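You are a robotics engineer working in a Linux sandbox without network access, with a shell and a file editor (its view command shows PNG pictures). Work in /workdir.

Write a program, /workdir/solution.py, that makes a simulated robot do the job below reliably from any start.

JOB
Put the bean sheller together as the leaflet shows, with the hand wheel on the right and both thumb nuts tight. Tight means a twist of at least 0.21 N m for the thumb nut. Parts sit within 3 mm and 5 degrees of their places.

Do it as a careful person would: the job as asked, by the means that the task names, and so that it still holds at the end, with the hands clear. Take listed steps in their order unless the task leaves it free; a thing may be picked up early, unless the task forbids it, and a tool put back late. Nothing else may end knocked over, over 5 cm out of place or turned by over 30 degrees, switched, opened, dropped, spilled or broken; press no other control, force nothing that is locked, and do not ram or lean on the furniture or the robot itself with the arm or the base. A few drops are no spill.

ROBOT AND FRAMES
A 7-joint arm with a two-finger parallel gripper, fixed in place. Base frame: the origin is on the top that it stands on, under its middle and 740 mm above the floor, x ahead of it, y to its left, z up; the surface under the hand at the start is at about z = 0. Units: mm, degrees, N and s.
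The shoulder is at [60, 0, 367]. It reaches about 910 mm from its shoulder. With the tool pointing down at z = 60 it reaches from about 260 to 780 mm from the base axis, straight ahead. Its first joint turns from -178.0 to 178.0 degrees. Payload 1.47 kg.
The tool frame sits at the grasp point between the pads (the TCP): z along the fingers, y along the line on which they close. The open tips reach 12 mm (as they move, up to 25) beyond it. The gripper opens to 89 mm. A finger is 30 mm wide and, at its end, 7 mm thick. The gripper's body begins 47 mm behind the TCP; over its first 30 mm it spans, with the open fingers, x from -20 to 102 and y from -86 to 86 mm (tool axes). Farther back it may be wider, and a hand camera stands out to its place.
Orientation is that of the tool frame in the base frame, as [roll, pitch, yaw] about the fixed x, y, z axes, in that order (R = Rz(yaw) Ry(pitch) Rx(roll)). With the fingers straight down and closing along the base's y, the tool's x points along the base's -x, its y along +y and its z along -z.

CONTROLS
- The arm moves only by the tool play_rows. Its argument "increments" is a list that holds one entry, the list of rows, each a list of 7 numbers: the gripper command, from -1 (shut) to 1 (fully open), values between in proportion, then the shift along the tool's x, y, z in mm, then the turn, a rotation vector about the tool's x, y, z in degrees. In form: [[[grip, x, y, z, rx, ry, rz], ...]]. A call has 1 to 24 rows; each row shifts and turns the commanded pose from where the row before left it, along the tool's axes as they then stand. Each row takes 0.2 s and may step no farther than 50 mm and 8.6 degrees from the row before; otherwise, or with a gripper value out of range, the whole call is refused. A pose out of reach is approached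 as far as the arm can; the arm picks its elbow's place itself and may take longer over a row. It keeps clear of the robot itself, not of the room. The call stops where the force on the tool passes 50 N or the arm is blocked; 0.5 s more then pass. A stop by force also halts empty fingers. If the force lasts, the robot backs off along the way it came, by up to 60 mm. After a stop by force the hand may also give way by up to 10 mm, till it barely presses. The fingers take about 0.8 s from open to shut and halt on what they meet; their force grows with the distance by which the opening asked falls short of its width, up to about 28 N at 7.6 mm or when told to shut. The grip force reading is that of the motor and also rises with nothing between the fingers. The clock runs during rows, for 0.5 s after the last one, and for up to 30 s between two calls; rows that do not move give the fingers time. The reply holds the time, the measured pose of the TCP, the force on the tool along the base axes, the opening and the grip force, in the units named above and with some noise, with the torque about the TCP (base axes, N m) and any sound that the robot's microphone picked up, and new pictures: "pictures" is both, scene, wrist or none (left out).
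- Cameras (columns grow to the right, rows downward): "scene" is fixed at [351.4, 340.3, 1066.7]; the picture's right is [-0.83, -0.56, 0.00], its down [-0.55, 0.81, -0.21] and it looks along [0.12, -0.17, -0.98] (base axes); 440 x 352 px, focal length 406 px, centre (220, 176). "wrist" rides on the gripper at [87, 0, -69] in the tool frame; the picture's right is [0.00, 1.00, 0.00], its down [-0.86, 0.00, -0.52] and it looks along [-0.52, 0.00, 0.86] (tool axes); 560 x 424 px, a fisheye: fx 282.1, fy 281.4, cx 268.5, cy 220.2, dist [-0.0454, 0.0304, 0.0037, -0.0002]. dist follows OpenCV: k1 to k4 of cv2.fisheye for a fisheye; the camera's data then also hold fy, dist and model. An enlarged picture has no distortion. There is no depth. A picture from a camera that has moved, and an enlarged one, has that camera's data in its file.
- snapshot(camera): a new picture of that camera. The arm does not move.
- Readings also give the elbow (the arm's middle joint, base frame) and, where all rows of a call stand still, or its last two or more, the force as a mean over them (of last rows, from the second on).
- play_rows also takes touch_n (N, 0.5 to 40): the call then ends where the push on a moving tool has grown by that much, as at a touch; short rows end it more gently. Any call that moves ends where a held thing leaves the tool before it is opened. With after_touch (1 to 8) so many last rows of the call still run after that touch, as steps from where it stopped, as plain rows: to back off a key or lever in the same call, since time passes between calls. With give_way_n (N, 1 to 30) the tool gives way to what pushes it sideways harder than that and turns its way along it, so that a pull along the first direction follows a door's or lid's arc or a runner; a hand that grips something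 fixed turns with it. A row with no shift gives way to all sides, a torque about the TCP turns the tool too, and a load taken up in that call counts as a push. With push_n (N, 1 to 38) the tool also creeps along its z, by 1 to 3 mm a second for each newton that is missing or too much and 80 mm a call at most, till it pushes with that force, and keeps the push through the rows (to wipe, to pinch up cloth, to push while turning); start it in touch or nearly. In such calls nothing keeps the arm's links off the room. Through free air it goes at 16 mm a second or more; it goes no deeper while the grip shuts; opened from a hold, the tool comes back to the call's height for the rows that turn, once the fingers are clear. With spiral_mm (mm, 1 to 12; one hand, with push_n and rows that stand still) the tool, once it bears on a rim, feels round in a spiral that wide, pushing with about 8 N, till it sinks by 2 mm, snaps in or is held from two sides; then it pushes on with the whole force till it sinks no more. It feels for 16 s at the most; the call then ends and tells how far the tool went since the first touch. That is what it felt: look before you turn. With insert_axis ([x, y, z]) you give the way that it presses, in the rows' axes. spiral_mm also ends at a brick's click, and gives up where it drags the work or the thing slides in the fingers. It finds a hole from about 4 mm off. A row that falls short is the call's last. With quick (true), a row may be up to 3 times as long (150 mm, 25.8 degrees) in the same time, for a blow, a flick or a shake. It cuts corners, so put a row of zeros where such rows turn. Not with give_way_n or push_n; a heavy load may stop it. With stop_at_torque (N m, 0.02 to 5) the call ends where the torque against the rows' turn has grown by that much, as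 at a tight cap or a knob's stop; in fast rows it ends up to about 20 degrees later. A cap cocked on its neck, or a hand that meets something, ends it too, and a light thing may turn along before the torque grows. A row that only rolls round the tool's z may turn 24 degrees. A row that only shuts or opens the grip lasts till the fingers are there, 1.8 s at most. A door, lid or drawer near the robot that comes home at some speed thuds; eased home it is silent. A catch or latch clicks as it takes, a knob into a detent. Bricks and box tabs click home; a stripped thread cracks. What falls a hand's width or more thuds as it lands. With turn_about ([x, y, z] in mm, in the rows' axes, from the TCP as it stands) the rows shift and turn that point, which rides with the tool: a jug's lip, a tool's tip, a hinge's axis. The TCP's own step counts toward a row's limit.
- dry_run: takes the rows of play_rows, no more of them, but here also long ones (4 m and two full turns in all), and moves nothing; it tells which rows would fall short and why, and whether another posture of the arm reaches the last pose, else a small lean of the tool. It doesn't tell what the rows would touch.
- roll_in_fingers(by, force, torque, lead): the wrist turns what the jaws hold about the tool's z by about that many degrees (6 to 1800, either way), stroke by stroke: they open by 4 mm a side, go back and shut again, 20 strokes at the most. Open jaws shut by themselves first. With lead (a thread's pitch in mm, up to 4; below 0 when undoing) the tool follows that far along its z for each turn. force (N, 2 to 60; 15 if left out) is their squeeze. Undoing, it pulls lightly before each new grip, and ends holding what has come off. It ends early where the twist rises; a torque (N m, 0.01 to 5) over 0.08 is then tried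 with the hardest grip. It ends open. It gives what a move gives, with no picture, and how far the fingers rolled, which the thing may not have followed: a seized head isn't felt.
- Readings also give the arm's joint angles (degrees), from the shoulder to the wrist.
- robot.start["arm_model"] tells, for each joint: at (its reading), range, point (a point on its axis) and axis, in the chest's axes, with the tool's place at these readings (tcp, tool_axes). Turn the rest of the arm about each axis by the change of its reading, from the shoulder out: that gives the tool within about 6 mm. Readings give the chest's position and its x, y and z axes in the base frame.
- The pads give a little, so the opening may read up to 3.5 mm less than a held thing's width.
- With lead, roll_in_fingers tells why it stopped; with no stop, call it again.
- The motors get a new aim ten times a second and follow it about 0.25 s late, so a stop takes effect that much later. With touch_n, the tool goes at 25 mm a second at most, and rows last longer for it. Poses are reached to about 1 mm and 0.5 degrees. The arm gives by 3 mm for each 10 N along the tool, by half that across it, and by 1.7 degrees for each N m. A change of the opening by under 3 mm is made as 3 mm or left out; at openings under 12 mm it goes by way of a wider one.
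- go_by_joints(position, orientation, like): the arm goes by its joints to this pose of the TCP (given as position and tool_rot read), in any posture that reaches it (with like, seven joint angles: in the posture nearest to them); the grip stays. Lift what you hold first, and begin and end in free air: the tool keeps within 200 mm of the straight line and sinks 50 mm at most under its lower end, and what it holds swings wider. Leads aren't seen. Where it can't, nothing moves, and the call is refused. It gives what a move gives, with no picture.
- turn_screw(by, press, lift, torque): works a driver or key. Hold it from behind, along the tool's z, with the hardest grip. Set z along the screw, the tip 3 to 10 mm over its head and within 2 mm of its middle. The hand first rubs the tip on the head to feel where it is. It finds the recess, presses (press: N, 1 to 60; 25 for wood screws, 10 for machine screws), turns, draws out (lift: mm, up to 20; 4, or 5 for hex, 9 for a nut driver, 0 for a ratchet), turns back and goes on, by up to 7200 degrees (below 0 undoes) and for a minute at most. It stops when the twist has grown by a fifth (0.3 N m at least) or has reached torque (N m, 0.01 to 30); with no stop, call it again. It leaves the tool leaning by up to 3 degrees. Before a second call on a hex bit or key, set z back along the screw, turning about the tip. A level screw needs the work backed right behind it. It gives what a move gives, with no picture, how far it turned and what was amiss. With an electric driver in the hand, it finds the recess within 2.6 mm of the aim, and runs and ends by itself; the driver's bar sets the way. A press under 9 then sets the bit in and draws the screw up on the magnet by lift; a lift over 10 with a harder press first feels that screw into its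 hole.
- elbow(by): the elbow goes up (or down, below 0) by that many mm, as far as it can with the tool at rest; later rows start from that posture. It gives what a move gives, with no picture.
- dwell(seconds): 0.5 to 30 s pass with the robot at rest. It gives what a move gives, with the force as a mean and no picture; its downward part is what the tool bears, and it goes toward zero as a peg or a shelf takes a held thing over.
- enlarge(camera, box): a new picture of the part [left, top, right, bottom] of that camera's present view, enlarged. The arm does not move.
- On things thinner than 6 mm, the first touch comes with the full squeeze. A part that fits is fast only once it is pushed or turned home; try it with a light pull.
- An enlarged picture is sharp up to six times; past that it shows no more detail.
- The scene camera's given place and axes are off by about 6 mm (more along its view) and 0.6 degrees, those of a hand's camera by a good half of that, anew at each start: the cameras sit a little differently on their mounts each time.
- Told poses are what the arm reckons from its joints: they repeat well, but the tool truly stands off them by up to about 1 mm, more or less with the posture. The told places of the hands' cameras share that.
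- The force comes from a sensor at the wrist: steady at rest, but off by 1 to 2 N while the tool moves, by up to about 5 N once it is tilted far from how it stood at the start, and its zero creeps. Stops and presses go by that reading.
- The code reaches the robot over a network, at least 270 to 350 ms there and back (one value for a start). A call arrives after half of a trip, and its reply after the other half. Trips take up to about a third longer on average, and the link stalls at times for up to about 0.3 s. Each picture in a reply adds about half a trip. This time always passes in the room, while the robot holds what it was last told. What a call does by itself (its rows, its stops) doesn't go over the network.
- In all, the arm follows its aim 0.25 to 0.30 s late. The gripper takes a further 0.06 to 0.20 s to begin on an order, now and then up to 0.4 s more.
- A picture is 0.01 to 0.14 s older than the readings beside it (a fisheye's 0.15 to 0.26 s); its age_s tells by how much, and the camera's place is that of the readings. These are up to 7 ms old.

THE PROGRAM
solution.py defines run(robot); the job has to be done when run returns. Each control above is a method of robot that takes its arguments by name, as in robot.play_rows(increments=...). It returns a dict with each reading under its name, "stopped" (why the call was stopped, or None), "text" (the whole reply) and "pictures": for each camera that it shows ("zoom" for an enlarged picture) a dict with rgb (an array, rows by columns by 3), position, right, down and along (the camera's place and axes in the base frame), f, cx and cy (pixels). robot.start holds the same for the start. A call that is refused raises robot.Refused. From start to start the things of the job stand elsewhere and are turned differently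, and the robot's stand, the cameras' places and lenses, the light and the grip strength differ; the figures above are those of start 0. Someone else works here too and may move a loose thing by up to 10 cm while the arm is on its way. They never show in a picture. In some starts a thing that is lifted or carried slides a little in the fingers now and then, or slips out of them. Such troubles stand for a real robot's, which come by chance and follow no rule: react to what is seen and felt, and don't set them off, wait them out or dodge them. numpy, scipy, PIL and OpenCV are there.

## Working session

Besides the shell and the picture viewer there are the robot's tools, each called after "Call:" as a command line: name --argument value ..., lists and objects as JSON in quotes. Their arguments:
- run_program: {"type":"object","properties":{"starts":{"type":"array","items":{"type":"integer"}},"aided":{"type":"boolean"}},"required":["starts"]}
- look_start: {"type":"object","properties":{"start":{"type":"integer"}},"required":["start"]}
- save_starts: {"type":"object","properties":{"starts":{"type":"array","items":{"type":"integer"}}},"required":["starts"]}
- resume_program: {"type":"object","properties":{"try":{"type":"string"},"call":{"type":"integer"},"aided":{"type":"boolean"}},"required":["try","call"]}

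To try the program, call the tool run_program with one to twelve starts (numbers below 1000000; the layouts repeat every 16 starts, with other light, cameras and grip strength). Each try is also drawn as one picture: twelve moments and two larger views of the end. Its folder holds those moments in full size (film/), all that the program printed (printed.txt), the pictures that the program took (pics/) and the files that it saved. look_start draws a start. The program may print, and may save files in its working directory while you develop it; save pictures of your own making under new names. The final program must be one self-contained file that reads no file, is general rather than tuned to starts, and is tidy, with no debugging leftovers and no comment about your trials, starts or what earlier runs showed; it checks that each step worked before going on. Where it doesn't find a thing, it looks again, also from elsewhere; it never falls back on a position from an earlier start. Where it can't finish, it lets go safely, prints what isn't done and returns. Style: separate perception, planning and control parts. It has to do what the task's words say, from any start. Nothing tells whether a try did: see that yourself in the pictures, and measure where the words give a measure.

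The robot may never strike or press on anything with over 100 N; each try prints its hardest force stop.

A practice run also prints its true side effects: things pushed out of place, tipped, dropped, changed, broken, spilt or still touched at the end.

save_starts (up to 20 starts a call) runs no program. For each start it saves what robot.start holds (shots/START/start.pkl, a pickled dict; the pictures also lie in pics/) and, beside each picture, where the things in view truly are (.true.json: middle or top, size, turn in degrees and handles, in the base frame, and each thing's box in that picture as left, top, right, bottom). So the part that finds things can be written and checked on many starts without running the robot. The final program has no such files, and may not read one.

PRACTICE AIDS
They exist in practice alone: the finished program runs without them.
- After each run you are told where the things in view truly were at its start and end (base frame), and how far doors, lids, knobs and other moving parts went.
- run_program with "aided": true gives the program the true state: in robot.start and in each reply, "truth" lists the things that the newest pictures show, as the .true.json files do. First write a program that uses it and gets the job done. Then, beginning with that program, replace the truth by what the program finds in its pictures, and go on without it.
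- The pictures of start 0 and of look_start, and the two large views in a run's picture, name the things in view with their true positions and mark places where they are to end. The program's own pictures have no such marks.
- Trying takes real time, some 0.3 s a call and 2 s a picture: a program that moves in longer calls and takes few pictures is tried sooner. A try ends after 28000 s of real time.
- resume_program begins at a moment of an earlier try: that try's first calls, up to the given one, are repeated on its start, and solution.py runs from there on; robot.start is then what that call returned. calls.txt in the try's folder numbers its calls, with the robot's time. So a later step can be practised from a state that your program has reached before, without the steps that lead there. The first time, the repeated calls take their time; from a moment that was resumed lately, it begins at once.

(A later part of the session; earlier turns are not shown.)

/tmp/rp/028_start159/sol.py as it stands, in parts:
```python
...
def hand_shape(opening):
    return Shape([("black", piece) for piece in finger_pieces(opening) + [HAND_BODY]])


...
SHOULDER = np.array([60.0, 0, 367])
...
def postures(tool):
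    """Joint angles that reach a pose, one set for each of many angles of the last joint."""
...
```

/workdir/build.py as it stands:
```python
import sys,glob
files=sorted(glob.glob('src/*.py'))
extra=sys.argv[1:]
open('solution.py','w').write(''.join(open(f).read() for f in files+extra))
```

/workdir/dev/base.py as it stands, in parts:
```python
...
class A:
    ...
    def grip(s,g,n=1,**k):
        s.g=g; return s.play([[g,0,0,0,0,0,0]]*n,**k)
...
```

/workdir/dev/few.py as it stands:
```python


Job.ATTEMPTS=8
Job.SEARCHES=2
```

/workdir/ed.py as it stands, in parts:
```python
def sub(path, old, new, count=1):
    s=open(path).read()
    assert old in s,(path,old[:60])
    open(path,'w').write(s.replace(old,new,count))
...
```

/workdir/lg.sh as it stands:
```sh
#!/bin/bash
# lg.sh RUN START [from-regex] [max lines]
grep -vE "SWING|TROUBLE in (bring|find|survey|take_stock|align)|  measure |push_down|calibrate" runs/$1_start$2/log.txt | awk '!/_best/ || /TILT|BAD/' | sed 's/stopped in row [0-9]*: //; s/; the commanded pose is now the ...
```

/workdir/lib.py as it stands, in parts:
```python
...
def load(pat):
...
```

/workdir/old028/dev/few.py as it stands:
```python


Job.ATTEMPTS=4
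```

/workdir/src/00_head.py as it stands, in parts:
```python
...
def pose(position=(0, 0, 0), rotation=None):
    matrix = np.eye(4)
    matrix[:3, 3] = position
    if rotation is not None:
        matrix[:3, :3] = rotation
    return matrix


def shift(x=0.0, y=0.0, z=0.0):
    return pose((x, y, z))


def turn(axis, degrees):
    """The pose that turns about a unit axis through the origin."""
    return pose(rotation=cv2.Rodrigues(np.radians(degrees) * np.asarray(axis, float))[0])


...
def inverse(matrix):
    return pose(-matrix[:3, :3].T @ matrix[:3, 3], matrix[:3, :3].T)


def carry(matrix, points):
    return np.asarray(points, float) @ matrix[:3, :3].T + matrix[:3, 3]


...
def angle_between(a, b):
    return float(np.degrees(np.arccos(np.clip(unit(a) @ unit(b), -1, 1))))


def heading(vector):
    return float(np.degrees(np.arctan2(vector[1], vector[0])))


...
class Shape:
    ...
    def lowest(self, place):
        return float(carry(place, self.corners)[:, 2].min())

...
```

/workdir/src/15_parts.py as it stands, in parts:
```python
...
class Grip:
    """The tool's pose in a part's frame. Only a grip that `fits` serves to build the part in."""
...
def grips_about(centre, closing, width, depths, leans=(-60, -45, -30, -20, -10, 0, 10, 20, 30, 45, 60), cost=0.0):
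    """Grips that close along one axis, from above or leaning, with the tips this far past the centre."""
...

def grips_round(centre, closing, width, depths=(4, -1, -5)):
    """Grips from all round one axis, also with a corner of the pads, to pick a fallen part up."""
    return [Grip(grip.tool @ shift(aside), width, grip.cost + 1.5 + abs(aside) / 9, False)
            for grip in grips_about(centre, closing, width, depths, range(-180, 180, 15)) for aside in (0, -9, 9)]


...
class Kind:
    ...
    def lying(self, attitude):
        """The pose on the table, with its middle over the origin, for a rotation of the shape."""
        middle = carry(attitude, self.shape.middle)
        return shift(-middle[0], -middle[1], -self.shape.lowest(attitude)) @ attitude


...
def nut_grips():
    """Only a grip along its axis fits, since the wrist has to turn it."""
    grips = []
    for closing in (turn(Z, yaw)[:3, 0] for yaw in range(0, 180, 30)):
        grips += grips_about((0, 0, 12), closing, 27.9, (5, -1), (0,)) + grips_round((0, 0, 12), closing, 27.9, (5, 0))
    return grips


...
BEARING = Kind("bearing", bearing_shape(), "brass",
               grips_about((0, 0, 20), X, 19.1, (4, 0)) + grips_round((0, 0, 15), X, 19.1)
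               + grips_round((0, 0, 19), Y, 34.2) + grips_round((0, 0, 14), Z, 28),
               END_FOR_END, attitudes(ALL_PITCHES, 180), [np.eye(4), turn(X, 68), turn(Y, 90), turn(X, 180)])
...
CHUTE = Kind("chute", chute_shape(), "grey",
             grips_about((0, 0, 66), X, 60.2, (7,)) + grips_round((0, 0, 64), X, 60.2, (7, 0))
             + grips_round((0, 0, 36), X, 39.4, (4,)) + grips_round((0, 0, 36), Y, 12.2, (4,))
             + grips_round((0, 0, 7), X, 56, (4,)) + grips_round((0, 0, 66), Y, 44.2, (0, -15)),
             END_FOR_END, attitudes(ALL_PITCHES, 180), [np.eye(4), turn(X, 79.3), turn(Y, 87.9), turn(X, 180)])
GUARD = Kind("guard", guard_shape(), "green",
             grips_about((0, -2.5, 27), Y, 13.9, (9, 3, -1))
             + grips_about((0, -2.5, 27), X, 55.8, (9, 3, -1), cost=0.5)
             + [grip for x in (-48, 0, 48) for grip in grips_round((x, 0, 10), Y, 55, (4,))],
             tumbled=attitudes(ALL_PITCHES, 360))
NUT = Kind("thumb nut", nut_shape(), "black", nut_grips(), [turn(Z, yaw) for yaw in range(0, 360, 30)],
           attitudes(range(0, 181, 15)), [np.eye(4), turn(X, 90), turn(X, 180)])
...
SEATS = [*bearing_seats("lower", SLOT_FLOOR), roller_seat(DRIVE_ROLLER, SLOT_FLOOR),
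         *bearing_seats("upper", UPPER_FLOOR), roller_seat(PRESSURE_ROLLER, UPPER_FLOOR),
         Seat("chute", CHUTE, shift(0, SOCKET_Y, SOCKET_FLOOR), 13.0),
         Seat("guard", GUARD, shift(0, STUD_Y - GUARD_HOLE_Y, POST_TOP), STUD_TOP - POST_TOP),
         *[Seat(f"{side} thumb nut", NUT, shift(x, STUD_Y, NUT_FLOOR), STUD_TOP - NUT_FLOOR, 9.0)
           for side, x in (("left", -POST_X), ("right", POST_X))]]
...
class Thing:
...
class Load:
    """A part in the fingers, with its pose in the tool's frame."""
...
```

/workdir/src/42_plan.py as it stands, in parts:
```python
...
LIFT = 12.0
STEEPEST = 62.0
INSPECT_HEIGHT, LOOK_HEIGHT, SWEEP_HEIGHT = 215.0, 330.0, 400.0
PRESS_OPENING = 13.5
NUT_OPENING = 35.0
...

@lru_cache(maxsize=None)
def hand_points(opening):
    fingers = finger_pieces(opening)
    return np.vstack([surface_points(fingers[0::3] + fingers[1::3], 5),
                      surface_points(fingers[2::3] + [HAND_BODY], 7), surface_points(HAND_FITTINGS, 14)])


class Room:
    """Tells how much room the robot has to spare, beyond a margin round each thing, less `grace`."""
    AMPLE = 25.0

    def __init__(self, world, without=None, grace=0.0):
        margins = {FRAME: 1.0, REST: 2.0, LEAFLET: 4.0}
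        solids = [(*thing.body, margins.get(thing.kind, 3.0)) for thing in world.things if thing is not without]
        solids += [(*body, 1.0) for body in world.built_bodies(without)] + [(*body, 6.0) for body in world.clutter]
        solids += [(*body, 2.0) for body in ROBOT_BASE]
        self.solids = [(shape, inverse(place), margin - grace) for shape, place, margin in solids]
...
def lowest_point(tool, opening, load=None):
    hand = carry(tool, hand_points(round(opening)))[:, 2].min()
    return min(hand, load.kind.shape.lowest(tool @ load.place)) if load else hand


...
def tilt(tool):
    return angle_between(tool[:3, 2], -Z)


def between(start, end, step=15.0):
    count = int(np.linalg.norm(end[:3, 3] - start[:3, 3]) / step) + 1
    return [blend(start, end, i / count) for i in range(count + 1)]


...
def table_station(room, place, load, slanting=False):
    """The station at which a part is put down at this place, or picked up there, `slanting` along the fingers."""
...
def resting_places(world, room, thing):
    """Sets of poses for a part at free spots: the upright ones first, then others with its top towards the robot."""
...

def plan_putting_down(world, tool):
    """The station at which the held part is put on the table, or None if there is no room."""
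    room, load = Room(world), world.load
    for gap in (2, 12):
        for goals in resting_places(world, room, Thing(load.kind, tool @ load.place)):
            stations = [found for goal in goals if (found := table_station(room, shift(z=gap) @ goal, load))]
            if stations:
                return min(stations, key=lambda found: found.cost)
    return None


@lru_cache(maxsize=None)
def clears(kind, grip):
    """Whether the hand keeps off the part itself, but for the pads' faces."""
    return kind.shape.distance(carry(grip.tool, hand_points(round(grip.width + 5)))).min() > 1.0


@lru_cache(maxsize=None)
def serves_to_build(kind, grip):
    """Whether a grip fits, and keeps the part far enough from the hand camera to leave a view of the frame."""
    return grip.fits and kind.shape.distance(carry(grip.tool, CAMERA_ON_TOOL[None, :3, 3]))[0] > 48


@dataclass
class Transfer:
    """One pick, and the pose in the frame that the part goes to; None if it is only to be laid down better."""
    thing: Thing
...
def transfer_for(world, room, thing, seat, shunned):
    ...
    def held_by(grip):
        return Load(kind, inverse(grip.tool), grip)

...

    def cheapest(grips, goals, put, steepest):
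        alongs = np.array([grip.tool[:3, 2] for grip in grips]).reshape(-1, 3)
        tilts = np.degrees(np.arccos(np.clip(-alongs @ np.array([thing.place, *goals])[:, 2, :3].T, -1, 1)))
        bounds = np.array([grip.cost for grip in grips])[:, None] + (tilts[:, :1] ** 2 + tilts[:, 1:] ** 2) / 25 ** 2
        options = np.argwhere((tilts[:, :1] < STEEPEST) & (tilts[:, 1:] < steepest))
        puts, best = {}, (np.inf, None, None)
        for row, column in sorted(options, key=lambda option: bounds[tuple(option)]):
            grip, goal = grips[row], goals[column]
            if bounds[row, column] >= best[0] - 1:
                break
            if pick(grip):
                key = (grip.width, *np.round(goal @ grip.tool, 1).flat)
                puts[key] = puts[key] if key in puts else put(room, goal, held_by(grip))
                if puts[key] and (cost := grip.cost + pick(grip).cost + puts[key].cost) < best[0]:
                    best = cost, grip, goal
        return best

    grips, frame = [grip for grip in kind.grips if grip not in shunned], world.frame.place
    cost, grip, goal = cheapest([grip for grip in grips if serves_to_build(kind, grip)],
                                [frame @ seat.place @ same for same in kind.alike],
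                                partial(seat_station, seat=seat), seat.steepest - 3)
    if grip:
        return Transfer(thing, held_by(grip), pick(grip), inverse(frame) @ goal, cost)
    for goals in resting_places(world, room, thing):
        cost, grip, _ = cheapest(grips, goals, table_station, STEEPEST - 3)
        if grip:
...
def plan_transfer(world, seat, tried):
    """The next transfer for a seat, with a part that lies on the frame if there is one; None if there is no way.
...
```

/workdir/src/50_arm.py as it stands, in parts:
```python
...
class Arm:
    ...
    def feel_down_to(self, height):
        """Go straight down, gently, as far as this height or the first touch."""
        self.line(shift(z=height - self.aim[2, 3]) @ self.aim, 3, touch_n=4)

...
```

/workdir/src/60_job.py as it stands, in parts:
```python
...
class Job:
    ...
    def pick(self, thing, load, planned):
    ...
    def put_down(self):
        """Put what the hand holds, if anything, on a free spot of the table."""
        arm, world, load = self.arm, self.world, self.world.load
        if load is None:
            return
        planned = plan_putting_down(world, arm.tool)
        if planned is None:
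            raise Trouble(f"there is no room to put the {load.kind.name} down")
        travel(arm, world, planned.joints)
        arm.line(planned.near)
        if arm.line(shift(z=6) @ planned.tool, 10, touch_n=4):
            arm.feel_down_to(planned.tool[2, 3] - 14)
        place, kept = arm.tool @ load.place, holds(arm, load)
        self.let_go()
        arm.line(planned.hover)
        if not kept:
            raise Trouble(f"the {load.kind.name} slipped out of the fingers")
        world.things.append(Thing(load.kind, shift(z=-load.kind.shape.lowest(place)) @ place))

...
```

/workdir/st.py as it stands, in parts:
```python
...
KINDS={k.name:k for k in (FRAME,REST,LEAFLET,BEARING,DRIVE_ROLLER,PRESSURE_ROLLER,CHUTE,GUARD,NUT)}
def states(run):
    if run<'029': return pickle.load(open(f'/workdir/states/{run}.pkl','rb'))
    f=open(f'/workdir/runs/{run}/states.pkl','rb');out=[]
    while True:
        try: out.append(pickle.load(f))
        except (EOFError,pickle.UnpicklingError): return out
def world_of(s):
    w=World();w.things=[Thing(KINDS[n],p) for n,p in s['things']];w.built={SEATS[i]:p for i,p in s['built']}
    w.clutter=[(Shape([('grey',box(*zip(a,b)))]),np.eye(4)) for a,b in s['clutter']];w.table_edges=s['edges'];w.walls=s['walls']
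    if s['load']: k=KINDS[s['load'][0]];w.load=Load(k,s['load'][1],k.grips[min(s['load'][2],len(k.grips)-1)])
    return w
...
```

```bash
cd /workdir && for s in 182 183 184 185 186 187 188 189; do echo == $s; grep -E "slide_in|push_down|press_home|inspect.*\[\(" runs/032_start$s/log.txt | head -24 | cut -c1-210 | grep -vE "inspect" ; done
```

```text
== 182
#133 p30   slide_in False aside 0.0 4.2:7 4.2:10 4.2:16/7 4.2:19/6 4.4:25/4 4.5:27/2
#185 p32   push_down 1.1 [-3.  3. 43.] 18.9
#186 p32   slide_in True aside 0.4 3.7:9 4.3:11 4.8:13 5.8:17/-2 6.0:18/-1 7.1:21/-2 8.3:23/0 8.9:24/-0 10.8:23/1 13.2:23/1
#256 p41   push_down 4.3 [-1.  1.  4.] 18.9
#257 p41   slide_in True aside 0.0 4.8:9 4.8:11 5.1:17/1 5.8:19/2 6.7:22/1 7.3:25/-0 8.0:26/1 9.2:27/1 10.6:27/1 12.6:28/-1
#360 p58   push_down 4.6 [-4.  4. 43.] 18.9
#361 p58   slide_in True aside 0.0 4.3:10 4.4:12 4.5:18/2 5.2:20/0 5.3:23/-0 5.5:26/0 7.1:27/1 7.2:28/1 9.2:29/1 9.3:32/0 11.2:31/0
#439 p70   push_down -1.0 [-2.  0. 14.] 18.9
#440 p70   slide_in True aside 0.0 4.7:8 5.2:11 6.5:12 7.5:14/1 8.3:15/2 9.7:15/1 11.8:15/1
#463 p72   push_down 1.3 [-8.  4. 47.] 10.8
#467 p72   press_home
== 183
#167 p36   push_down 3.1 [-6. -1. 44.] 18.9
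#168 p36   slide_in True aside 0.0 5.0:6 5.0:9 5.0:14/4 5.3:16/6 5.5:19/6 5.8:25/5 5.9:27/6 6.0:29/3 9.7:25/3 9.9:27/3 11.5:29/1
#298 p62   push_down 1.9 [-8. -2. 42.] 18.9
#299 p62   slide_in True aside 0.0 4.2:8 5.1:9 5.4:10 5.5:15/-0 5.6:17/-0 5.6:19/0 10.3:13 11.9:14/4
#401 p78   slide_in False aside 0.0 5.5:6 5.5:9 5.6:11 6.2:15/-1 6.2:19/2 6.2:22/-0 6.3:27/1 6.4:29/1
#442 p80   push_down 1.2 [-7. -2. 43.] 18.9
#443 p80   slide_in True aside 0.1 5.7:6 5.7:11 6.0:13 6.4:15/7 7.1:18/1 7.5:19/5 8.3:22/3 9.7:23/8 11.5:22/1
#502 p89   push_down -0.9 [-2. -1. 16.] 18.9
#503 p89   slide_in True aside 0.0 6.2:6 6.4:10 6.5:11 7.0:13 7.5:14/3 8.9:16/2 9.7:16/1 11.5:16/-0
#527 p91   push_down 4.2 [-11.  -4.  43.] 12.0
#531 p91   press_home
== 184
#192 p42   push_down 0.6 [ 0. -0.  2.] 18.8
#193 p42   slide_in True aside 0.0 4.9:7 5.0:13 5.1:15/0 5.5:17/1 6.2:20/2 6.6:22/-0 7.5:24/2 8.6:26/1 10.5:26/-1 11.3:27/2
#262 p51   push_down 2.6 [ 0. -0.  2.] 18.8
#263 p51   slide_in True aside 0.0 5.6:6 5.8:8 6.3:11 7.3:12 8.3:14 9.3:14/3 11.6:14/6
#364 p68   push_down 1.6 [-6. -4. 47.] 18.8
#365 p68   slide_in True aside 0.0 4.9:11 4.9:14/5 4.9:20/5 6.4:18/1 7.4:20/3 8.3:22/2 8.6:24/5 10.2:24/3 11.4:24/3
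#428 p77   push_down -1.1 [-2. -1. 25.] 18.8
#429 p77   slide_in True aside 0.0 5.0:9 5.0:12 5.0:17/6 5.0:19/5 5.0:24/6 5.1:26/6 6.9:27/4 7.0:29/5 9.8:27/3 10.1:30/5 13.3:24/5
#454 p79   push_down 0.9 [-6. -3. 44.] 10.8
#458 p79   press_home
== 185
#216 p55   slide_in False aside 0.0 4.4:6 4.4:11 4.4:13 4.7:18/4 4.8:21/5 4.9:26/4 5.0:27/4 5.9:28/3 7.7:28/5 7.7:32/4 7.8:34/3 7.9:37/3
#267 p57   push_down 0.8 [-7. -2. 46.] 18.9
#268 p57   slide_in True aside 0.3 4.9:6 5.2:10 5.6:13 5.6:16/9 5.7:21/7 8.7:16/7 10.0:16/6 12.2:16/3
#348 p66   push_down 0.9 [-5. -3. 42.] 18.9
#349 p66   slide_in True aside 0.0 4.6:7 5.9:8 5.9:10 6.7:13 8.0:14/2 9.1:15/-2 10.7:15/-1 12.2:15/-2
#453 p83   push_down 1.7 [-6. -2. 43.] 18.9
#454 p83   slide_in True aside 0.0 5.7:6 5.7:8 6.0:11 6.9:12 8.0:15/2 8.7:16/5 10.3:16/2 11.9:16/-1
#512 p92   push_down -0.3 [-3. -2. 20.] 18.9
#513 p92   slide_in True aside 0.0 4.9:7 5.0:13 5.7:14/5 6.7:17/6 6.9:18/5 8.1:21/5 9.4:21/2 10.4:21/4 11.9:21/2
#535 p94   push_down 2.7 [-9. -6. 43.] 11.5
#539 p94   press_home
== 186
#177 p39   push_down 2.3 [-4. -3. 44.] 18.9
#178 p39   slide_in True aside 0.0 4.7:8 4.7:14 4.8:16/-1 5.1:18/1 5.5:22/-1 6.5:25/-1 7.2:27/-2 7.8:28/-2 9.8:28/-2 11.0:29/-1 12.5:29/-3
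#254 p48   push_down 2.6 [-5. -3. 45.] 18.9
#255 p48   slide_in True aside 0.0 5.0:7 5.0:11 5.0:13 5.1:18/-5 5.4:20/-3 6.3:21/-4 7.0:24/-3 7.5:26/-2 8.5:27/-2 9.5:28/-4 11.0:28/-4
#362 p65   push_down 1.6 [-6. -4. 46.] 18.9
#363 p65   slide_in True aside 0.0 5.4:6 5.4:10 5.9:12 6.9:14 7.8:15/-2 8.7:15/-5 10.7:17/-1 11.4:16/-2
#429 p74   push_down -0.4 [-3. -2. 25.] 18.9
#430 p74   slide_in True aside 0.0 5.0:6 5.0:9 5.0:13 5.2:15/-3 5.4:17/-5 6.1:20/-1 6.6:23/-1 6.7:24/-2 7.6:26/-1 8.5:28/-1 10.0:28/-2 11.4:28/-2
#451 p76   push_down 3.2 [1. 0. 0.] 13.2
#455 p76   press_home
== 187
#156 p33   push_down 0.9 [-6.  2. 44.] 18.8
#157 p33   slide_in True aside 0.0 4.0:7 4.2:8 4.4:14/4 4.4:17/3 6.7:13 8.3:16/2 8.6:16/3 10.2:16/2 12.2:16/3
#231 p42   push_down 3.1 [-2.  2. 45.] 18.8
#232 p42   slide_in True aside 0.0 4.7:7 4.7:13 4.8:16/-1 5.0:19/-3 5.7:21/1 6.3:25/0 7.2:26/0 7.9:28/-1 9.5:28/1 10.1:29/-1 12.3:29/0
#361 p60   push_down 0.2 [-5. -0. 30.] 18.8
#362 p60   slide_in True aside 0.0 5.4:7 5.7:9 6.4:10 7.6:13 8.1:14 9.6:15/4 10.4:15/3 12.3:15/3
#477 p86   push_down -0.7 [-2.  2. 20.] 18.8
#478 p86   slide_in True aside 0.0 4.7:8 5.1:10 5.7:14 6.4:15/0 7.6:18/4 8.4:19/3 9.6:20/2 11.0:21/2
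#499 p88   push_down 3.1 [-6.  5. 45.] 11.2
#503 p88   press_home
== 188
#162 p33   push_down 2.5 [-5. -2. 44.] 18.7
#163 p33   slide_in True aside 0.0 5.0:8 5.1:14 5.1:15/3 5.4:18/2 5.8:21/4 6.7:23/3 7.5:26/1 8.1:27/2 10.2:28/2 10.7:29/1 12.3:29/3
#233 p42   push_down -0.7 [ 1.  0. -5.] 18.7
#234 p42   slide_in True aside 0.0 4.5:8 5.0:12 6.1:15/-5 6.5:17/-4 7.4:19/-1 8.8:20/-1 10.2:20/-1 11.5:20/-1
#339 p59   push_down 0.7 [-5. -3. 45.] 18.7
#340 p59   slide_in True aside 0.0 5.3:8 5.3:9 5.5:15/1 5.9:17/-1 6.7:20/-0 7.2:22/-1 8.3:24/-2 8.5:26/-2 9.9:26/-1 11.3:26/-0
#400 p68   push_down -0.7 [-3. -1. 25.] 18.7
#401 p68   slide_in True aside 0.0 3.4:7 3.6:10 4.1:12 5.2:16/1 5.7:19/3 6.2:21/2 7.2:24/3 8.3:26/2 9.0:27/2 10.5:27/-1 12.1:27/-0
#424 p70   push_down 1.8 [-7. -1. 43.] 10.8
#428 p70   press_home
== 189
#174 p36   push_down 0.3 [-1. -3. 37.] 18.9
#175 p36   slide_in True aside 0.0 4.6:6 4.6:12 4.6:14/6 4.6:19/7 4.9:22/4 5.6:25/4 5.7:28/3 7.1:28/2 10.8:23/1 10.9:25/2 12.8:26/2
#246 p45   push_down 1.2 [ 1. -0.  1.] 18.9
#247 p45   slide_in True aside 0.0 4.7:8 5.1:9 6.0:11 6.7:13 8.9:14/2 9.9:14 11.3:14
#333 p61   slide_in False aside 0.0 5.6:6 5.6:9 5.6:15/2 6.1:17/3 6.1:20/4 6.2:25/5 6.3:28/4
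#372 p63   push_down -0.4 [-2. -2. 29.] 18.9
#373 p63   slide_in True aside 0.4 5.7:6 5.7:9 5.7:12 6.5:16/6 7.0:19/4 7.5:20/4 7.9:22/5 8.4:24/4 10.3:25/2 11.6:25/5
#429 p72   push_down -1.5 [-2. -1. 13.] 18.9
#430 p72   slide_in True aside 0.0 4.2:8 4.2:13 6.2:11 6.7:12 8.7:13 10.6:14 11.3:14/4
#449 p74   push_down 3.1 [-0. -0.  3.] 13.6
#453 p74   press_home
```

```bash
cd /workdir && grep -ohE "passed its limit at [0-9]+ N" runs/0[23]*/log.txt | sort | uniq -c | sort -k6 -n; grep -E "passed its limit at ([6-9][0-9]|1[0-9][0-9]) N" runs/0[23]*/log.txt | cut -c1-140; ls runs | tail -30 | tr '\n' ' '; for s in 182 183 184 185 186 187 189; do echo == $s;  grep -E "TROUBLE|SOUND|END|EXCEPTION|REFUSED" runs/032_start$s/log.txt | grep -v "in bring" | cut -c1-170; done
```

```text
     10 passed its limit at 50 N
      1 passed its limit at 51 N
      1 passed its limit at 53 N
      1 passed its limit at 54 N
      1 passed its limit at 55 N
      1 passed its limit at 56 N
      1 passed its limit at 58 N
      1 passed its limit at 59 N
      1 passed its limit at 66 N
      1 passed its limit at 67 N
      1 passed its limit at 68 N
      1 passed its limit at 77 N
      1 passed its limit at 180 N
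runs/024_start111/log.txt:   # 57 play_rows stopped in row 2: the force on the tool passed its limit at 77 N (the readings are from after th
runs/028_start145/log.txt:#1250 p247    STOP go_by_joints the force on the tool passed its limit at 180 N (the readings are from after the s
runs/028_start145/log.txt:#1255 p248    STOP go_by_joints the force on the tool passed its limit at 66 N (the readings are from after the st
runs/032_start186/log.txt:#451 p76    STOP play_rows stopped in row 8: the force on the tool passed its limit at 67 N (the readings are from
runs/032_start189/log.txt:#246 p45    STOP play_rows stopped in row 8: the force on the tool passed its limit at 68 N (the readings are from
028_start148 028_start149 028_start150 028_start151 028_start152 028_start154 028_start155 028_start158 028_start159 029_start0 030_start160 030_start163 030_start165 030_start167 030_start170 030_start173 031_start176 031_start177 031_start178 031_start179 031_start180 031_start181 032_start182 032_start183 032_start184 032_start185 032_start186 032_start187 032_start188 032_start189 == 182
#790 p119 END 1242.8 cpu 55 MB 368
== 183
#185 p40  TROUBLE in pick the fingers missed the bearing
#856 p138 END 1398.9 cpu 73 MB 444
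== 184
#874 p144 END 1423.0 cpu 102 MB 451
== 185
#121 p34  TROUBLE in pick the fingers missed the bearing
#850 p140 END 1338.5 cpu 69 MB 500
== 186
#830 p127 END 1323.2 cpu 64 MB 441
== 187
#376 p64  TROUBLE in pick the hand met something on its way to the bearing
#855 p136 END 1383.3 cpu 71 MB 385
== 189
#793 p122 END 1182.1 cpu 55 MB 432
```

```bash
cd /workdir && ./lg.sh 032 184 "SEAT pressure" 22 230; echo; ./lg.sh 032 187 "." 30 200 | grep -B3 -A8 "met something"; ./lg.sh 032 188 "." 200 160 | grep -E "SEAT|thud|TROUBLE|left the tool"
```

```text
#461 p81 SEAT pressure roller 740.0
#499 p93 inspect [0.5 -1 -6.4 -3.2 3.8 -1.8] 0.42 []
#509 p96 survey 825.0 lacking [] frame -1 1 1 0 0 kept 5 clutter 206 238
#520 p98 pick [314 -46 37.] lean 2 tilt 2 cost 0.3 spare 23 w 27.1 26.8 [-12 -27 2 172 2 33 81.]
#522 p99 measure_load [-0.1 0.3 -0.9 0.2 -0.1 0.2] [0.69, 0.67, 0.51]
#527 p100 measure_load [1.2 0 0.2 0 0.4 -0.1] [0.67, 0.39, 0.68]
#532 p102 align [-0.3 -0.1 -0 0.1 -0.1 -0 ] [0.2 0.1 0.1 -0 -0 0 ] 0.77
#538 p102 sink_to [0.6 -0.3 0.3] 6
#539 p102 lower True [0.3 0 0.7 -0.1 -0.2 -0 ] [0 2 0.] [52 2 -6 160 1 18 -130.]
#544 p104 inspect [-0.2 -0.3 1.4 1.1 0.6 -0.1] 0.77 [(91.0, 8)]
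#544 p104 SEAT chute 883.3
#555 p106 pick [267 373 38.] lean 0 tilt 0 cost 0.1 spare 25 w 60.2 60.0 [59 1 2 135 0 44 -80.]
#557 p107 measure_load [0 -0.2 -1.2 0.2 -0 0.1] [0.6, 0.61, 0.61]
#561 p108 measure_load [-1.4 -0.5 1.5 -0.2 -0.6 0.1] [0.55, 0.55, 0.55]
#566 p110 align [2.2 0.2 -0.7 0.2 1.4 0.2] [-0 0.1 0.6 -0 -0 -0 ] 0.96
#577 p110 sink_to [0.2 0.5 0.1] 11
#578 p110 lower True [-0.2 0.1 0.1 0.1 -0 -0.1] [0 0 1.] [40 2 0 165 -2 14 -42.]
#583 p112 inspect [-0.6 0.9 0.8 0.9 0.2 0.1] 0.72 [(51.0, 0)]
#583 p112 SEAT guard 941.3
#595 p114 pick [417 485 19.] lean 0 tilt 0 cost 0.0 spare 25 w 13.9 14.0 [54 34 0 94 0 52 25.]
#597 p115 measure_load [0.1 -0.5 0.1 -0.2 -0.7 0.1] [0.77]
#602 p116 measure_load [0.6 1 0.3 0.4 0.2 0 ] [0.78]

#0 p-1 SEAT left lower bearing 0.0
#168 p35 SEAT right lower bearing 253.1
#239 p44 SEAT drive roller 350.1
#278 p52 SEAT left upper bearing 405.1
#345 p61 SEAT right upper bearing 497.3
#425 p70 STOP play_rows the held thing left the tool [0.3, -0.4, -0.2] [285.4, 56.0, 125.4] 12.8
#431 p72 SEAT pressure roller 615.9
#466 p80 SEAT chute 667.6
#512 p88 SEAT guard 732.6
#547 p96 SEAT left thumb nut 779.9
#645 p106 SEAT right thumb nut 960.4
#682 p112 STOP go_by_joints the held thing left the tool [0.9, 2.3, -0.3] [425.3, -115.3, 192.8] 0.0
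#682 p112 SOUND thud
#840 p147 SOUND thud
#840 p147 TROUBLE in measure_load the thumb nut slipped out of the fingers
#841 p147 STOP play_rows the held thing left the tool [0.1, -0.6, 0.1] [437.0, -264.2, 164.2] 0.0
```

```bash
cd /workdir && cat lib.py | head -40; cat > p4.py <<'EOF'
# regrasp chains for parts that lie in any resting attitude
from st import *
S=[s for s in states('032_start188') if s[0]=='bring']
rng=np.random.default_rng(int(sys.argv[2]) if len(sys.argv)>2 else 0)
for kind in [KINDS[n] for n in sys.argv[1].split(',')]:
    name,arg,b,a,r=[s for s in S if SEATS[s[1]].kind is kind][-1 if kind is not NUT else 2]
    seat=SEATS[arg]
    extra={GUARD:[turn(X,90),turn(X,-90),turn(X,180),turn(X,140),turn(X,-140)]}.get(kind,[])
    for att in kind.resting[1:]+extra:
      for rep in range(3):
        w=world_of(b);w.things=[t for t in w.things if t.kind is not kind]
        spot=[(400,-136,0),(520,-250,0),(300,-300,0)][rep]
        th=Thing(kind,pose(spot)@turn(Z,rng.uniform(0,360))@kind.lying(att));w.things.append(th);out=[];t0=time.time()
        for step in range(4):
            t=plan_transfer(w,seat,[])
            if t is None: out.append('NONE');break
            if t.place is not None: out.append(f'fit t{tilt(t.pick.tool):.0f}');break
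            w.things.remove(th);w.load=t.load
            st=plan_putting_down(w,t.pick.hover)
            if st is None: out.append('NOROOM');break
            P=st.tool@t.load.place;gap=kind.shape.lowest(P);drop=gap-carry(st.tool,hand_points(round(t.load.grip.width)))[:,2].min()
            th=Thing(kind,shift(z=-gap)@P);w.things.append(th);w.load=None
            out.append(f'pick t{tilt(t.pick.tool):.0f} w{t.load.grip.width} put t{tilt(st.tool):.0f} gap{gap:.0f} drop{max(drop,0):.0f} -> lean {angle_between(P[:3,2],Z):.0f}')
        print(kind.name,f'lean {angle_between(att[:3,2],Z):.0f}',' | '.join(out),f'{time.time()-t0:.0f}s',flush=True)
EOF
python3 build.py dev/tap.py dev/few.py >/dev/null; timeout 500 python3 p4.py "thumb nut,bearing,chute,guard"
```

```text
import glob,pickle,sys,time
for _f in sorted(glob.glob('/workdir/src/*.py')): exec(compile(open(_f).read(),_f,'exec'))
np.set_printoptions(suppress=True,precision=2,linewidth=170)
def calls(pat):
    f=open(glob.glob(f'/workdir/runs/{pat}/calls.pkl')[0],'rb')
    while True:
        try: yield pickle.load(f)
        except (EOFError,pickle.UnpicklingError): return
def load(pat):
    if glob.glob(f'/workdir/runs/{pat}/shots.pkl'): return pickle.load(open(glob.glob(f'/workdir/runs/{pat}/shots.pkl')[0],'rb'))
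    S=[];n=-1
    for name,k,r,tag in calls(pat):
        if r is None: continue
        n+=1
        if 'position' in r: l=r
        if n: S+=[dict(p,call=n,tag=tag,truth=r.get('truth'),tool=pose(l['position'],Rotation.from_euler('xyz',l['tool_rot'],degrees=True).as_matrix()),opening=l['grip_width']) for p in r.get('pictures',{}).values()]
    return S
def save(name,rgb): cv2.imwrite(f'/workdir/v/{name}.png',np.ascontiguousarray(np.clip(rgb,0,255).astype(np.uint8)[...,::-1]))
def grid(ims,cols):
    h=max(i.shape[0] for i in ims);w=max(i.shape[1] for i in ims)
    W=np.zeros((h*((len(ims)+cols-1)//cols),w*cols,3),np.uint8)
    for k,i in enumerate(ims): W[k//cols*h:k//cols*h+i.shape[0],k%cols*w:k%cols*w+i.shape[1]]=np.clip(i,0,255)
    return W
def P(x,y,yaw,z=0): return shift(x,y,z)@turn(Z,yaw)
def PT(t,z=0): return P(t['centre'][0],t['centre'][1],t['yaw'],z)
def overlay(v,bodies,k=1.0,gamma=.8,col=(255,0,0),others=()):
    im=cv2.resize((255*(v.rgb/255)**gamma).astype(np.uint8),None,fx=k,fy=k,interpolation=cv2.INTER_CUBIC)
    for sh,T in bodies:
        L=outline(sh,T,v,[b for b in bodies if b[1] is not T]+list(others),spacing=4/k)
        for u in (v.project(carry(T,L.points))+.5)*k-.5: cv2.circle(im,tuple(np.round(u*8).astype(int)),6,col,-1,cv2.LINE_AA,3)
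    return im
def truth_of(S):
    out={}
    for p in S:
        for t in p.get('truth') or []: out[(t['name'],tuple(t['centre']))]=t
    return list(out.values())
thumb nut lean 90 pick t0 w27.9 put t0 gap2 drop0 -> lean 90 | pick t0 w27.9 put t0 gap2 drop0 -> lean 90 | pick t0 w27.9 put t0 gap2 drop0 -> lean 90 | pick t0 w27.9 put t0 gap2 drop0 -> lean 90 6s
thumb nut lean 90 pick t0 w27.9 put t0 gap2 drop0 -> lean 90 | pick t0 w27.9 put t0 gap2 drop0 -> lean 90 | pick t0 w27.9 put t0 gap2 drop0 -> lean 90 | pick t0 w27.9 put t0 gap2 drop0 -> lean 90 4s
thumb nut lean 90 pick t0 w27.9 put t0 gap2 drop0 -> lean 90 | pick t0 w27.9 put t0 gap2 drop0 -> lean 90 | pick t0 w27.9 put t0 gap2 drop0 -> lean 90 | pick t0 w27.9 put t0 gap2 drop0 -> lean 90 5s
thumb nut lean 180 pick t0 w27.9 put t0 gap2 drop0 -> lean 180 | pick t0 w27.9 put t0 gap2 drop0 -> lean 180 | pick t0 w27.9 put t0 gap2 drop0 -> lean 180 | pick t0 w27.9 put t0 gap2 drop0 -> lean 180 21s
thumb nut lean 180 pick t0 w27.9 put t0 gap2 drop0 -> lean 180 | pick t0 w27.9 put t0 gap2 drop0 -> lean 180 | pick t0 w27.9 put t0 gap2 drop0 -> lean 180 | pick t0 w27.9 put t0 gap2 drop0 -> lean 180 16s
thumb nut lean 180 pick t0 w27.9 put t0 gap2 drop0 -> lean 180 | pick t0 w27.9 put t0 gap2 drop0 -> lean 180 | pick t0 w27.9 put t0 gap2 drop0 -> lean 180 | pick t0 w27.9 put t0 gap2 drop0 -> lean 180 16s
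bearing lean 68 pick t23 w19.1 put t45 gap2 drop0 -> lean 0 | fit t10 6s
bearing lean 68 fit t48 0s
bearing lean 68 fit t48 0s
bearing lean 90 pick t0 w34.2 put t0 gap2 drop0 -> lean 90 | pick t0 w34.2 put t0 gap2 drop0 -> lean 90 | pick t0 w34.2 put t0 gap2 drop0 -> lean 90 | pick t0 w34.2 put t0 gap2 drop0 -> lean 90 7s
bearing lean 90 pick t0 w34.2 put t0 gap2 drop0 -> lean 90 | pick t0 w34.2 put t0 gap2 drop0 -> lean 90 | pick t0 w34.2 put t0 gap2 drop0 -> lean 90 | pick t0 w34.2 put t0 gap2 drop0 -> lean 90 6s
bearing lean 90 pick t0 w34.2 put t0 gap2 drop0 -> lean 90 | pick t0 w34.2 put t0 gap2 drop0 -> lean 90 | pick t0 w34.2 put t0 gap2 drop0 -> lean 90 | pick t0 w34.2 put t0 gap2 drop0 -> lean 90 6s
bearing lean 180 pick t0 w19.1 put t0 gap2 drop0 -> lean 180 | pick t60 w34.2 put t30 gap2 drop0 -> lean 90 | pick t0 w34.2 put t0 gap2 drop0 -> lean 90 | pick t0 w34.2 put t0 gap2 drop0 -> lean 90 8s
bearing lean 180 pick t60 w34.2 put t30 gap2 drop0 -> lean 90 | pick t0 w34.2 put t0 gap2 drop0 -> lean 90 | pick t0 w34.2 put t0 gap2 drop0 -> lean 90 | pick t0 w34.2 put t0 gap2 drop0 -> lean 90 6s
bearing lean 180 pick t0 w19.1 put t0 gap2 drop0 -> lean 180 | pick t0 w19.1 put t0 gap2 drop0 -> lean 180 | pick t0 w19.1 put t0 gap2 drop0 -> lean 180 | pick t0 w19.1 put t0 gap2 drop0 -> lean 180 7s
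chute lean 79 pick t4 w60.2 put t4 gap2 drop0 -> lean 79 | fit t59 2s
chute lean 79 fit t34 0s
chute lean 79 pick t4 w60.2 put t4 gap2 drop0 -> lean 79 | pick t19 w60.2 put t60 gap2 drop0 -> lean 0 | fit t10 3s
chute lean 88 pick t43 w44.2 put t45 gap2 drop0 -> lean 0 | fit t0 2s
chute lean 88 pick t43 w44.2 put t45 gap2 drop0 -> lean 0 | fit t0 4s
chute lean 88 pick t2 w12.2 put t2 gap2 drop0 -> lean 88 | pick t2 w12.2 put t2 gap2 drop0 -> lean 88 | pick t2 w12.2 put t2 gap2 drop0 -> lean 88 | pick t2 w12.2 put t2 gap2 drop0 -> lean 88 4s
chute lean 180 pick t45 w44.2 put t47 gap2 drop0 -> lean 88 | pick t43 w44.2 put t45 gap2 drop0 -> lean 0 | fit t0 16s
chute lean 180 pick t45 w56 put t56 gap2 drop0 -> lean 79 | fit t34 2s
chute lean 180 pick t45 w44.2 put t47 gap2 drop0 -> lean 88 | pick t2 w12.2 put t2 gap2 drop0 -> lean 88 | pick t2 w12.2 put t2 gap2 drop0 -> lean 88 | pick t2 w12.2 put t2 gap2 drop0 -> lean 88 5s
guard lean 90 NONE 1s
guard lean 90 NONE 0s
guard lean 90 NONE 0s
guard lean 90 fit t45 1s
guard lean 90 NONE 0s
guard lean 90 NONE 1s
guard lean 180 NONE 0s
guard lean 180 NONE 0s
guard lean 180 NONE 0s
guard lean 140 NONE 0s
guard lean 140 NONE 0s
guard lean 140 NONE 0s
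guard lean 140 NONE 0s
guard lean 140 NONE 0s
guard lean 140 NONE 0s
```

```bash
cd /workdir && cat ed.py && cp -r src src_032 && python3 - <<'EOF'
from ed import *
sub('src/15_parts.py','''def grips_round(centre, closing, width, depths=(4, -1, -5)):
    """Grips from all round one axis, also with a corner of the pads, to pick a fallen part up."""
    return [Grip(grip.tool @ shift(aside), width, grip.cost + 1.5 + abs(aside) / 9, False)
            for grip in grips_about(centre, closing, width, depths, range(-180, 180, 15)) for aside in (0, -9, 9)]
''','''def grips_round(centre, closing, width, depths=(4, 0, -4)):
    """Grips from all round one axis, also with a corner of the pads, to pick a fallen part up."""
    return [Grip(grip.tool @ shift(aside), width, grip.cost + 1.5 + abs(aside) / 9, False)
            for grip in grips_about(centre, closing, width, depths, np.arange(-180, 180, 7.5))
            for aside in (0, -6, 6, -11, 11)]
''')
sub('src/15_parts.py','grips_round((0, 0, 12), closing, 27.9, (5, 0))','grips_round((0, 0, 12), closing, 27.9, (5, 2, 0))')
between('src/42_plan.py','def plan_putting_down','@lru_cache(maxsize=None)\ndef clears','''def plan_putting_down(world, tool):
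    """The station at which the held part is put on the table, or None if there is no room.

    If the hand reaches lower than the part, it lets go with a small gap under that.
    """
    room, load = Room(world), world.load
    for widest in (WIDEST_GAP + 4, 25):
        for goals in resting_places(world, room, Thing(load.kind, tool @ load.place)):
            gaps = [max(2.5 - lowest_point(goal @ inverse(load.place), load.grip.opening), 2) for goal in goals]
            stations = [found for goal, gap in zip(goals, gaps)
                        if gap < widest and (found := table_station(room, shift(z=gap) @ goal, load))]
            if stations:
                return min(stations, key=lambda found: found.cost)
    return None


def tilts_and_heights(grips, places):
    """The tool's tilt and the height of the hand's lowest point, by grip and by pose of the part."""
    levels, level_of = np.unique(np.round(places, 4)[:, 2], axis=0, return_inverse=True)
    ups = levels @ np.array([grip.tool for grip in grips]).reshape(-1, 4, 4)
    heights = [(up[:, :3] @ hand_shape(round(grip.opening)).corners.T).min(1) + up[:, 3] for up, grip in zip(ups, grips)]
    heights = np.minimum(np.reshape(heights, ups.shape[:2]), fittings_heights(ups))
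    return np.degrees(np.arccos(np.clip(-ups[..., 2], -1, 1)))[:, level_of.ravel()], heights[:, level_of.ravel()]


''')
EOF
grep -n "def between" ed.py
```

```text
def sub(path, old, new, count=1):
    s=open(path).read()
    assert old in s,(path,old[:60])
    open(path,'w').write(s.replace(old,new,count))
def between(path,start,end,new):
    s=open(path).read();i=s.index(start);j=s.index(end,i) if end else len(s)
    open(path,'w').write(s[:i]+new+s[j:])
5:def between(path,start,end,new):
```

```bash
cd /workdir && python3 - <<'EOF'
from ed import *
between('src/42_plan.py','def tilts_and_heights','@lru_cache(maxsize=None)\ndef clears','''def tilts_and_heights(grips, places):
    """The tool's tilt and the height of the hand's lowest point, by grip and by pose of the part."""
    levels, level_of = np.unique(np.round(places, 4)[:, 2], axis=0, return_inverse=True)
    tilts, heights = np.zeros((2, len(grips), len(levels)))
    for row, grip in enumerate(grips):
        tilts[row] = np.degrees(np.arccos(np.clip(-levels[:, :3] @ grip.tool[:3, 2], -1, 1)))
        heights[row] = (carry(grip.tool, hand_corners(round(grip.opening))) @ levels[:, :3].T).min(0) + levels[:, 3]
    return tilts[:, level_of.ravel()], heights[:, level_of.ravel()]


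''')
sub('src/42_plan.py','''class Room:
''','''@lru_cache(maxsize=None)
def hand_corners(opening):
    return hand_points(opening)[ConvexHull(hand_points(opening)).vertices]


class Room:
''')
sub('src/42_plan.py','hand = carry(tool, hand_points(round(opening)))[:, 2].min()','hand = carry(tool, hand_corners(round(opening)))[:, 2].min()')
sub('src/42_plan.py','STEEPEST = 62.0\n','STEEPEST = 62.0\nWIDEST_GAP = 5.0  # under a part that is let go over the table\n')
between('src/42_plan.py','    def cheapest(grips','    grips, frame = [grip','''    def cheapest(grips, goals, put, steepest):
        tilts, heights = tilts_and_heights(grips, np.array([thing.place, *goals]))
        gaps = np.maximum(2.5 - heights[:, 1:], 0)
        own = np.array([grip.cost for grip in grips])[:, None] + gaps / 2
        bounds = own + (tilts[:, :1] ** 2 + tilts[:, 1:] ** 2) / 25 ** 2
        options = np.argwhere((tilts[:, :1] < STEEPEST) & (heights[:, :1] > 1.5) & (tilts[:, 1:] < steepest) & (gaps < WIDEST_GAP))
        puts, best = {}, (np.inf, None, None)
        for row, column in options[bounds[tuple(options.T)].argsort()]:
            grip, goal = grips[row], goals[column]
            if bounds[row, column] >= best[0] - 1:
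                break
            if pick(grip):
                key = (grip.width, *np.round(goal @ grip.tool, 1).flat)
                if key not in puts:
                    puts[key] = put(room, shift(z=gaps[row, column]) @ goal, held_by(grip))
                if puts[key] and (cost := own[row, column] + pick(grip).cost + puts[key].cost) < best[0]:
                    best = cost, grip, goal
        return best

''')
sub('src/60_job.py','''            arm.feel_down_to(planned.tool[2, 3] - 14)
''','''            arm.feel_down_to(planned.tool[2, 3] - min(lowest_point(planned.tool, arm.opening) - 1, 14))
''')
EOF
time python3 -c "
from lib import *
print([len(k.grips) for k in (NUT,BEARING,CHUTE,GUARD)],len(hand_corners(30)))"
(timeout 560 python3 p4.py "thumb nut" > v/a.txt & timeout 560 python3 p4.py "bearing" > v/b.txt & timeout 560 python3 p4.py "chute,guard" > v/c.txt; wait); cat v/a.txt v/b.txt v/c.txt; nproc
```

```text
[8664, 4364, 3382, 1572] 42
thumb nut lean 90 pick t0 w27.9 put t0 gap2 drop0 -> lean 90 | pick t0 w27.9 put t0 gap2 drop0 -> lean 90 | pick t0 w27.9 put t0 gap2 drop0 -> lean 90 | pick t0 w27.9 put t0 gap2 drop0 -> lean 90 19s
thumb nut lean 90 pick t0 w27.9 put t0 gap2 drop0 -> lean 90 | pick t0 w27.9 put t0 gap2 drop0 -> lean 90 | pick t0 w27.9 put t0 gap2 drop0 -> lean 90 | pick t0 w27.9 put t0 gap2 drop0 -> lean 90 8s
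thumb nut lean 90 pick t0 w27.9 put t0 gap2 drop0 -> lean 90 | pick t0 w27.9 put t0 gap2 drop0 -> lean 90 | pick t0 w27.9 put t0 gap2 drop0 -> lean 90 | pick t0 w27.9 put t0 gap2 drop0 -> lean 90 8s
thumb nut lean 180 pick t52 w27.9 put t38 gap4 drop2 -> lean 90 | pick t0 w27.9 put t0 gap2 drop0 -> lean 90 | pick t0 w27.9 put t0 gap2 drop0 -> lean 90 | pick t0 w27.9 put t0 gap2 drop0 -> lean 90 8s
thumb nut lean 180 pick t52 w27.9 put t38 gap4 drop2 -> lean 90 | pick t0 w27.9 put t0 gap2 drop0 -> lean 90 | pick t38 w27.9 put t52 gap4 drop2 -> lean 0 | fit t0 11s
thumb nut lean 180 pick t60 w27.9 put t30 gap2 drop0 -> lean 90 | pick t0 w27.9 put t0 gap2 drop0 -> lean 90 | pick t0 w27.9 put t0 gap2 drop0 -> lean 90 | pick t0 w27.9 put t0 gap2 drop0 -> lean 90 10s
bearing lean 68 pick t16 w19.1 put t52 gap2 drop0 -> lean 0 | fit t10 14s
bearing lean 68 pick t8 w19.1 put t8 gap2 drop0 -> lean 68 | pick t23 w19.1 put t45 gap2 drop0 -> lean 0 | fit t10 6s
bearing lean 68 pick t23 w19.1 put t45 gap2 drop0 -> lean 0 | fit t10 8s
bearing lean 90 pick t38 w28 put t56 gap4 drop0 -> lean 68 | fit t48 2s
bearing lean 90 pick t60 w28 put t37 gap2 drop0 -> lean 68 | fit t48 4s
bearing lean 90 pick t38 w34.2 put t52 gap2 drop0 -> lean 0 | fit t10 2s
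bearing lean 180 pick t0 w19.1 put t0 gap2 drop0 -> lean 180 | pick t38 w34.2 put t52 gap2 drop0 -> lean 90 | pick t38 w34.2 put t52 gap2 drop0 -> lean 0 | fit t10 17s
bearing lean 180 pick t38 w34.2 put t52 gap2 drop0 -> lean 90 | pick t45 w34.2 put t45 gap2 drop0 -> lean 0 | fit t0 17s
bearing lean 180 pick t38 w34.2 put t52 gap2 drop0 -> lean 90 | pick t38 w34.2 put t52 gap2 drop0 -> lean 0 | fit t10 5s
chute lean 79 pick t3 w56 put t3 gap2 drop0 -> lean 79 | pick t27 w60.2 put t52 gap2 drop0 -> lean 0 | fit t10 14s
chute lean 79 pick t3 w60.2 put t3 gap2 drop0 -> lean 79 | pick t27 w60.2 put t52 gap2 drop0 -> lean 0 | fit t10 11s
chute lean 79 pick t3 w60.2 put t3 gap2 drop0 -> lean 79 | pick t27 w60.2 put t52 gap2 drop0 -> lean 0 | fit t10 11s
chute lean 88 pick t2 w44.2 put t2 gap2 drop0 -> lean 88 | pick t43 w44.2 put t45 gap2 drop0 -> lean 0 | fit t0 48s
chute lean 88 pick t2 w44.2 put t2 gap2 drop0 -> lean 88 | pick t43 w44.2 put t45 gap2 drop0 -> lean 0 | fit t0 37s
chute lean 88 pick t35 w44.2 put t52 gap2 drop0 -> lean 0 | fit t0 2s
chute lean 180 pick t45 w56 put t56 gap2 drop0 -> lean 79 | fit t34 1s
chute lean 180 pick t60 w39.4 put t41 gap2 drop0 -> lean 79 | pick t27 w60.2 put t52 gap2 drop0 -> lean 0 | fit t10 5s
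chute lean 180 pick t38 w44.2 put t55 gap2 drop0 -> lean 88 | pick t43 w44.2 put t45 gap2 drop0 -> lean 0 | fit t0 50s
guard lean 90 NONE 1s
guard lean 90 fit t45 0s
guard lean 90 NONE 0s
guard lean 90 NONE 0s
guard lean 90 fit t45 0s
guard lean 90 NONE 0s
guard lean 180 NONE 0s
guard lean 180 NONE 0s
guard lean 180 NONE 0s
guard lean 140 NONE 0s
guard lean 140 NONE 0s
guard lean 140 NONE 0s
guard lean 140 NONE 0s
guard lean 140 NONE 0s
guard lean 140 NONE 0s
2
real	0m0.857s
user	0m0.958s
sys	0m0.053s
```

```bash
cd /workdir && cat > p5.py <<'EOF'
from st import *
S=[s for s in states('032_start188') if s[0]=='bring']
kind=NUT
name,arg,b,a,r=[s for s in S if SEATS[s[1]].kind is kind][2]
w=world_of(b);w.things=[t for t in w.things if t.kind is not kind]
for yaw in (-90,-45,0,45,90,180):
    spot=np.array((437,-264,0.));att=kind.resting[1]
    P=pose(spot)@turn(Z,heading(SHOULDER-spot)-heading(att[:3,2])+yaw)@kind.lying(att)
    t,h=tilts_and_heights(kind.grips,np.array([P,kind.lying(np.eye(4))]))
    ok=np.nonzero((t[:,0]<62)&(h[:,0]>1.5)&(t[:,1]<59)&(h[:,1]>-2.5))[0]
    room=Room(w);out=[]
    for i in ok:
        g=kind.grips[i];L=Load(kind,inverse(g.tool),g);st=table_station(room,P,L,True)
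        if st or yaw==0: out.append((round(t[i,0]),round(t[i,1]),h[i].round(1),round(g.cost,1),clears(kind,g),st and round(st.cost,1),len(postures(P@g.tool))))
    print(yaw,len(ok),*out,sep='\n   ')
EOF
python3 p5.py
```

```text
-90
   8
-45
   8
   (38, 52, array([ 3.4, -1.2]), 2.1, np.True_, np.float64(13.3), 270)
   (52, 38, array([ 5.5, -2.2]), 2.8, np.True_, np.float64(15.3), 270)
   (60, 30, array([ 5., -0.]), 2.8, np.True_, np.float64(15.5), 218)
   (38, 52, array([4.9, 0. ]), 2.7, np.True_, np.float64(13.4), 270)
   (52, 38, array([2., 3.]), 2.7, np.True_, np.float64(15.2), 271)
   (52, 38, array([ 6.7, -0.7]), 3.4, np.True_, np.float64(15.1), 269)
   (60, 30, array([6. , 1.7]), 3.4, np.True_, np.float64(15.0), 216)
   (60, 30, array([10.3, -0.8]), 3.9, np.True_, np.float64(16.4), 221)
0
   8
   (38, 52, array([ 3.4, -1.2]), 2.1, np.True_, None, 262)
   (52, 38, array([ 5.5, -2.2]), 2.8, np.True_, None, 133)
   (60, 30, array([ 5., -0.]), 2.8, np.True_, None, 160)
   (38, 52, array([4.9, 0. ]), 2.7, np.True_, None, 264)
   (52, 38, array([2., 3.]), 2.7, np.True_, None, 133)
   (52, 38, array([ 6.7, -0.7]), 3.4, np.True_, None, 135)
   (60, 30, array([6. , 1.7]), 3.4, np.True_, None, 158)
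   (60, 30, array([10.3, -0.8]), 3.9, np.True_, None, 152)
45
   8
   (38, 52, array([ 3.4, -1.2]), 2.1, np.True_, np.float64(13.4), 270)
   (52, 38, array([ 5.5, -2.2]), 2.8, np.True_, np.float64(11.3), 270)
   (60, 30, array([ 5., -0.]), 2.8, np.True_, np.float64(13.5), 218)
   (38, 52, array([4.9, 0. ]), 2.7, np.True_, np.float64(13.6), 270)
   (52, 38, array([2., 3.]), 2.7, np.True_, np.float64(10.7), 271)
   (52, 38, array([ 6.7, -0.7]), 3.4, np.True_, np.float64(11.3), 269)
   (60, 30, array([6. , 1.7]), 3.4, np.True_, np.float64(13.6), 216)
   (60, 30, array([10.3, -0.8]), 3.9, np.True_, np.float64(13.4), 221)
90
   8
180
   8
```

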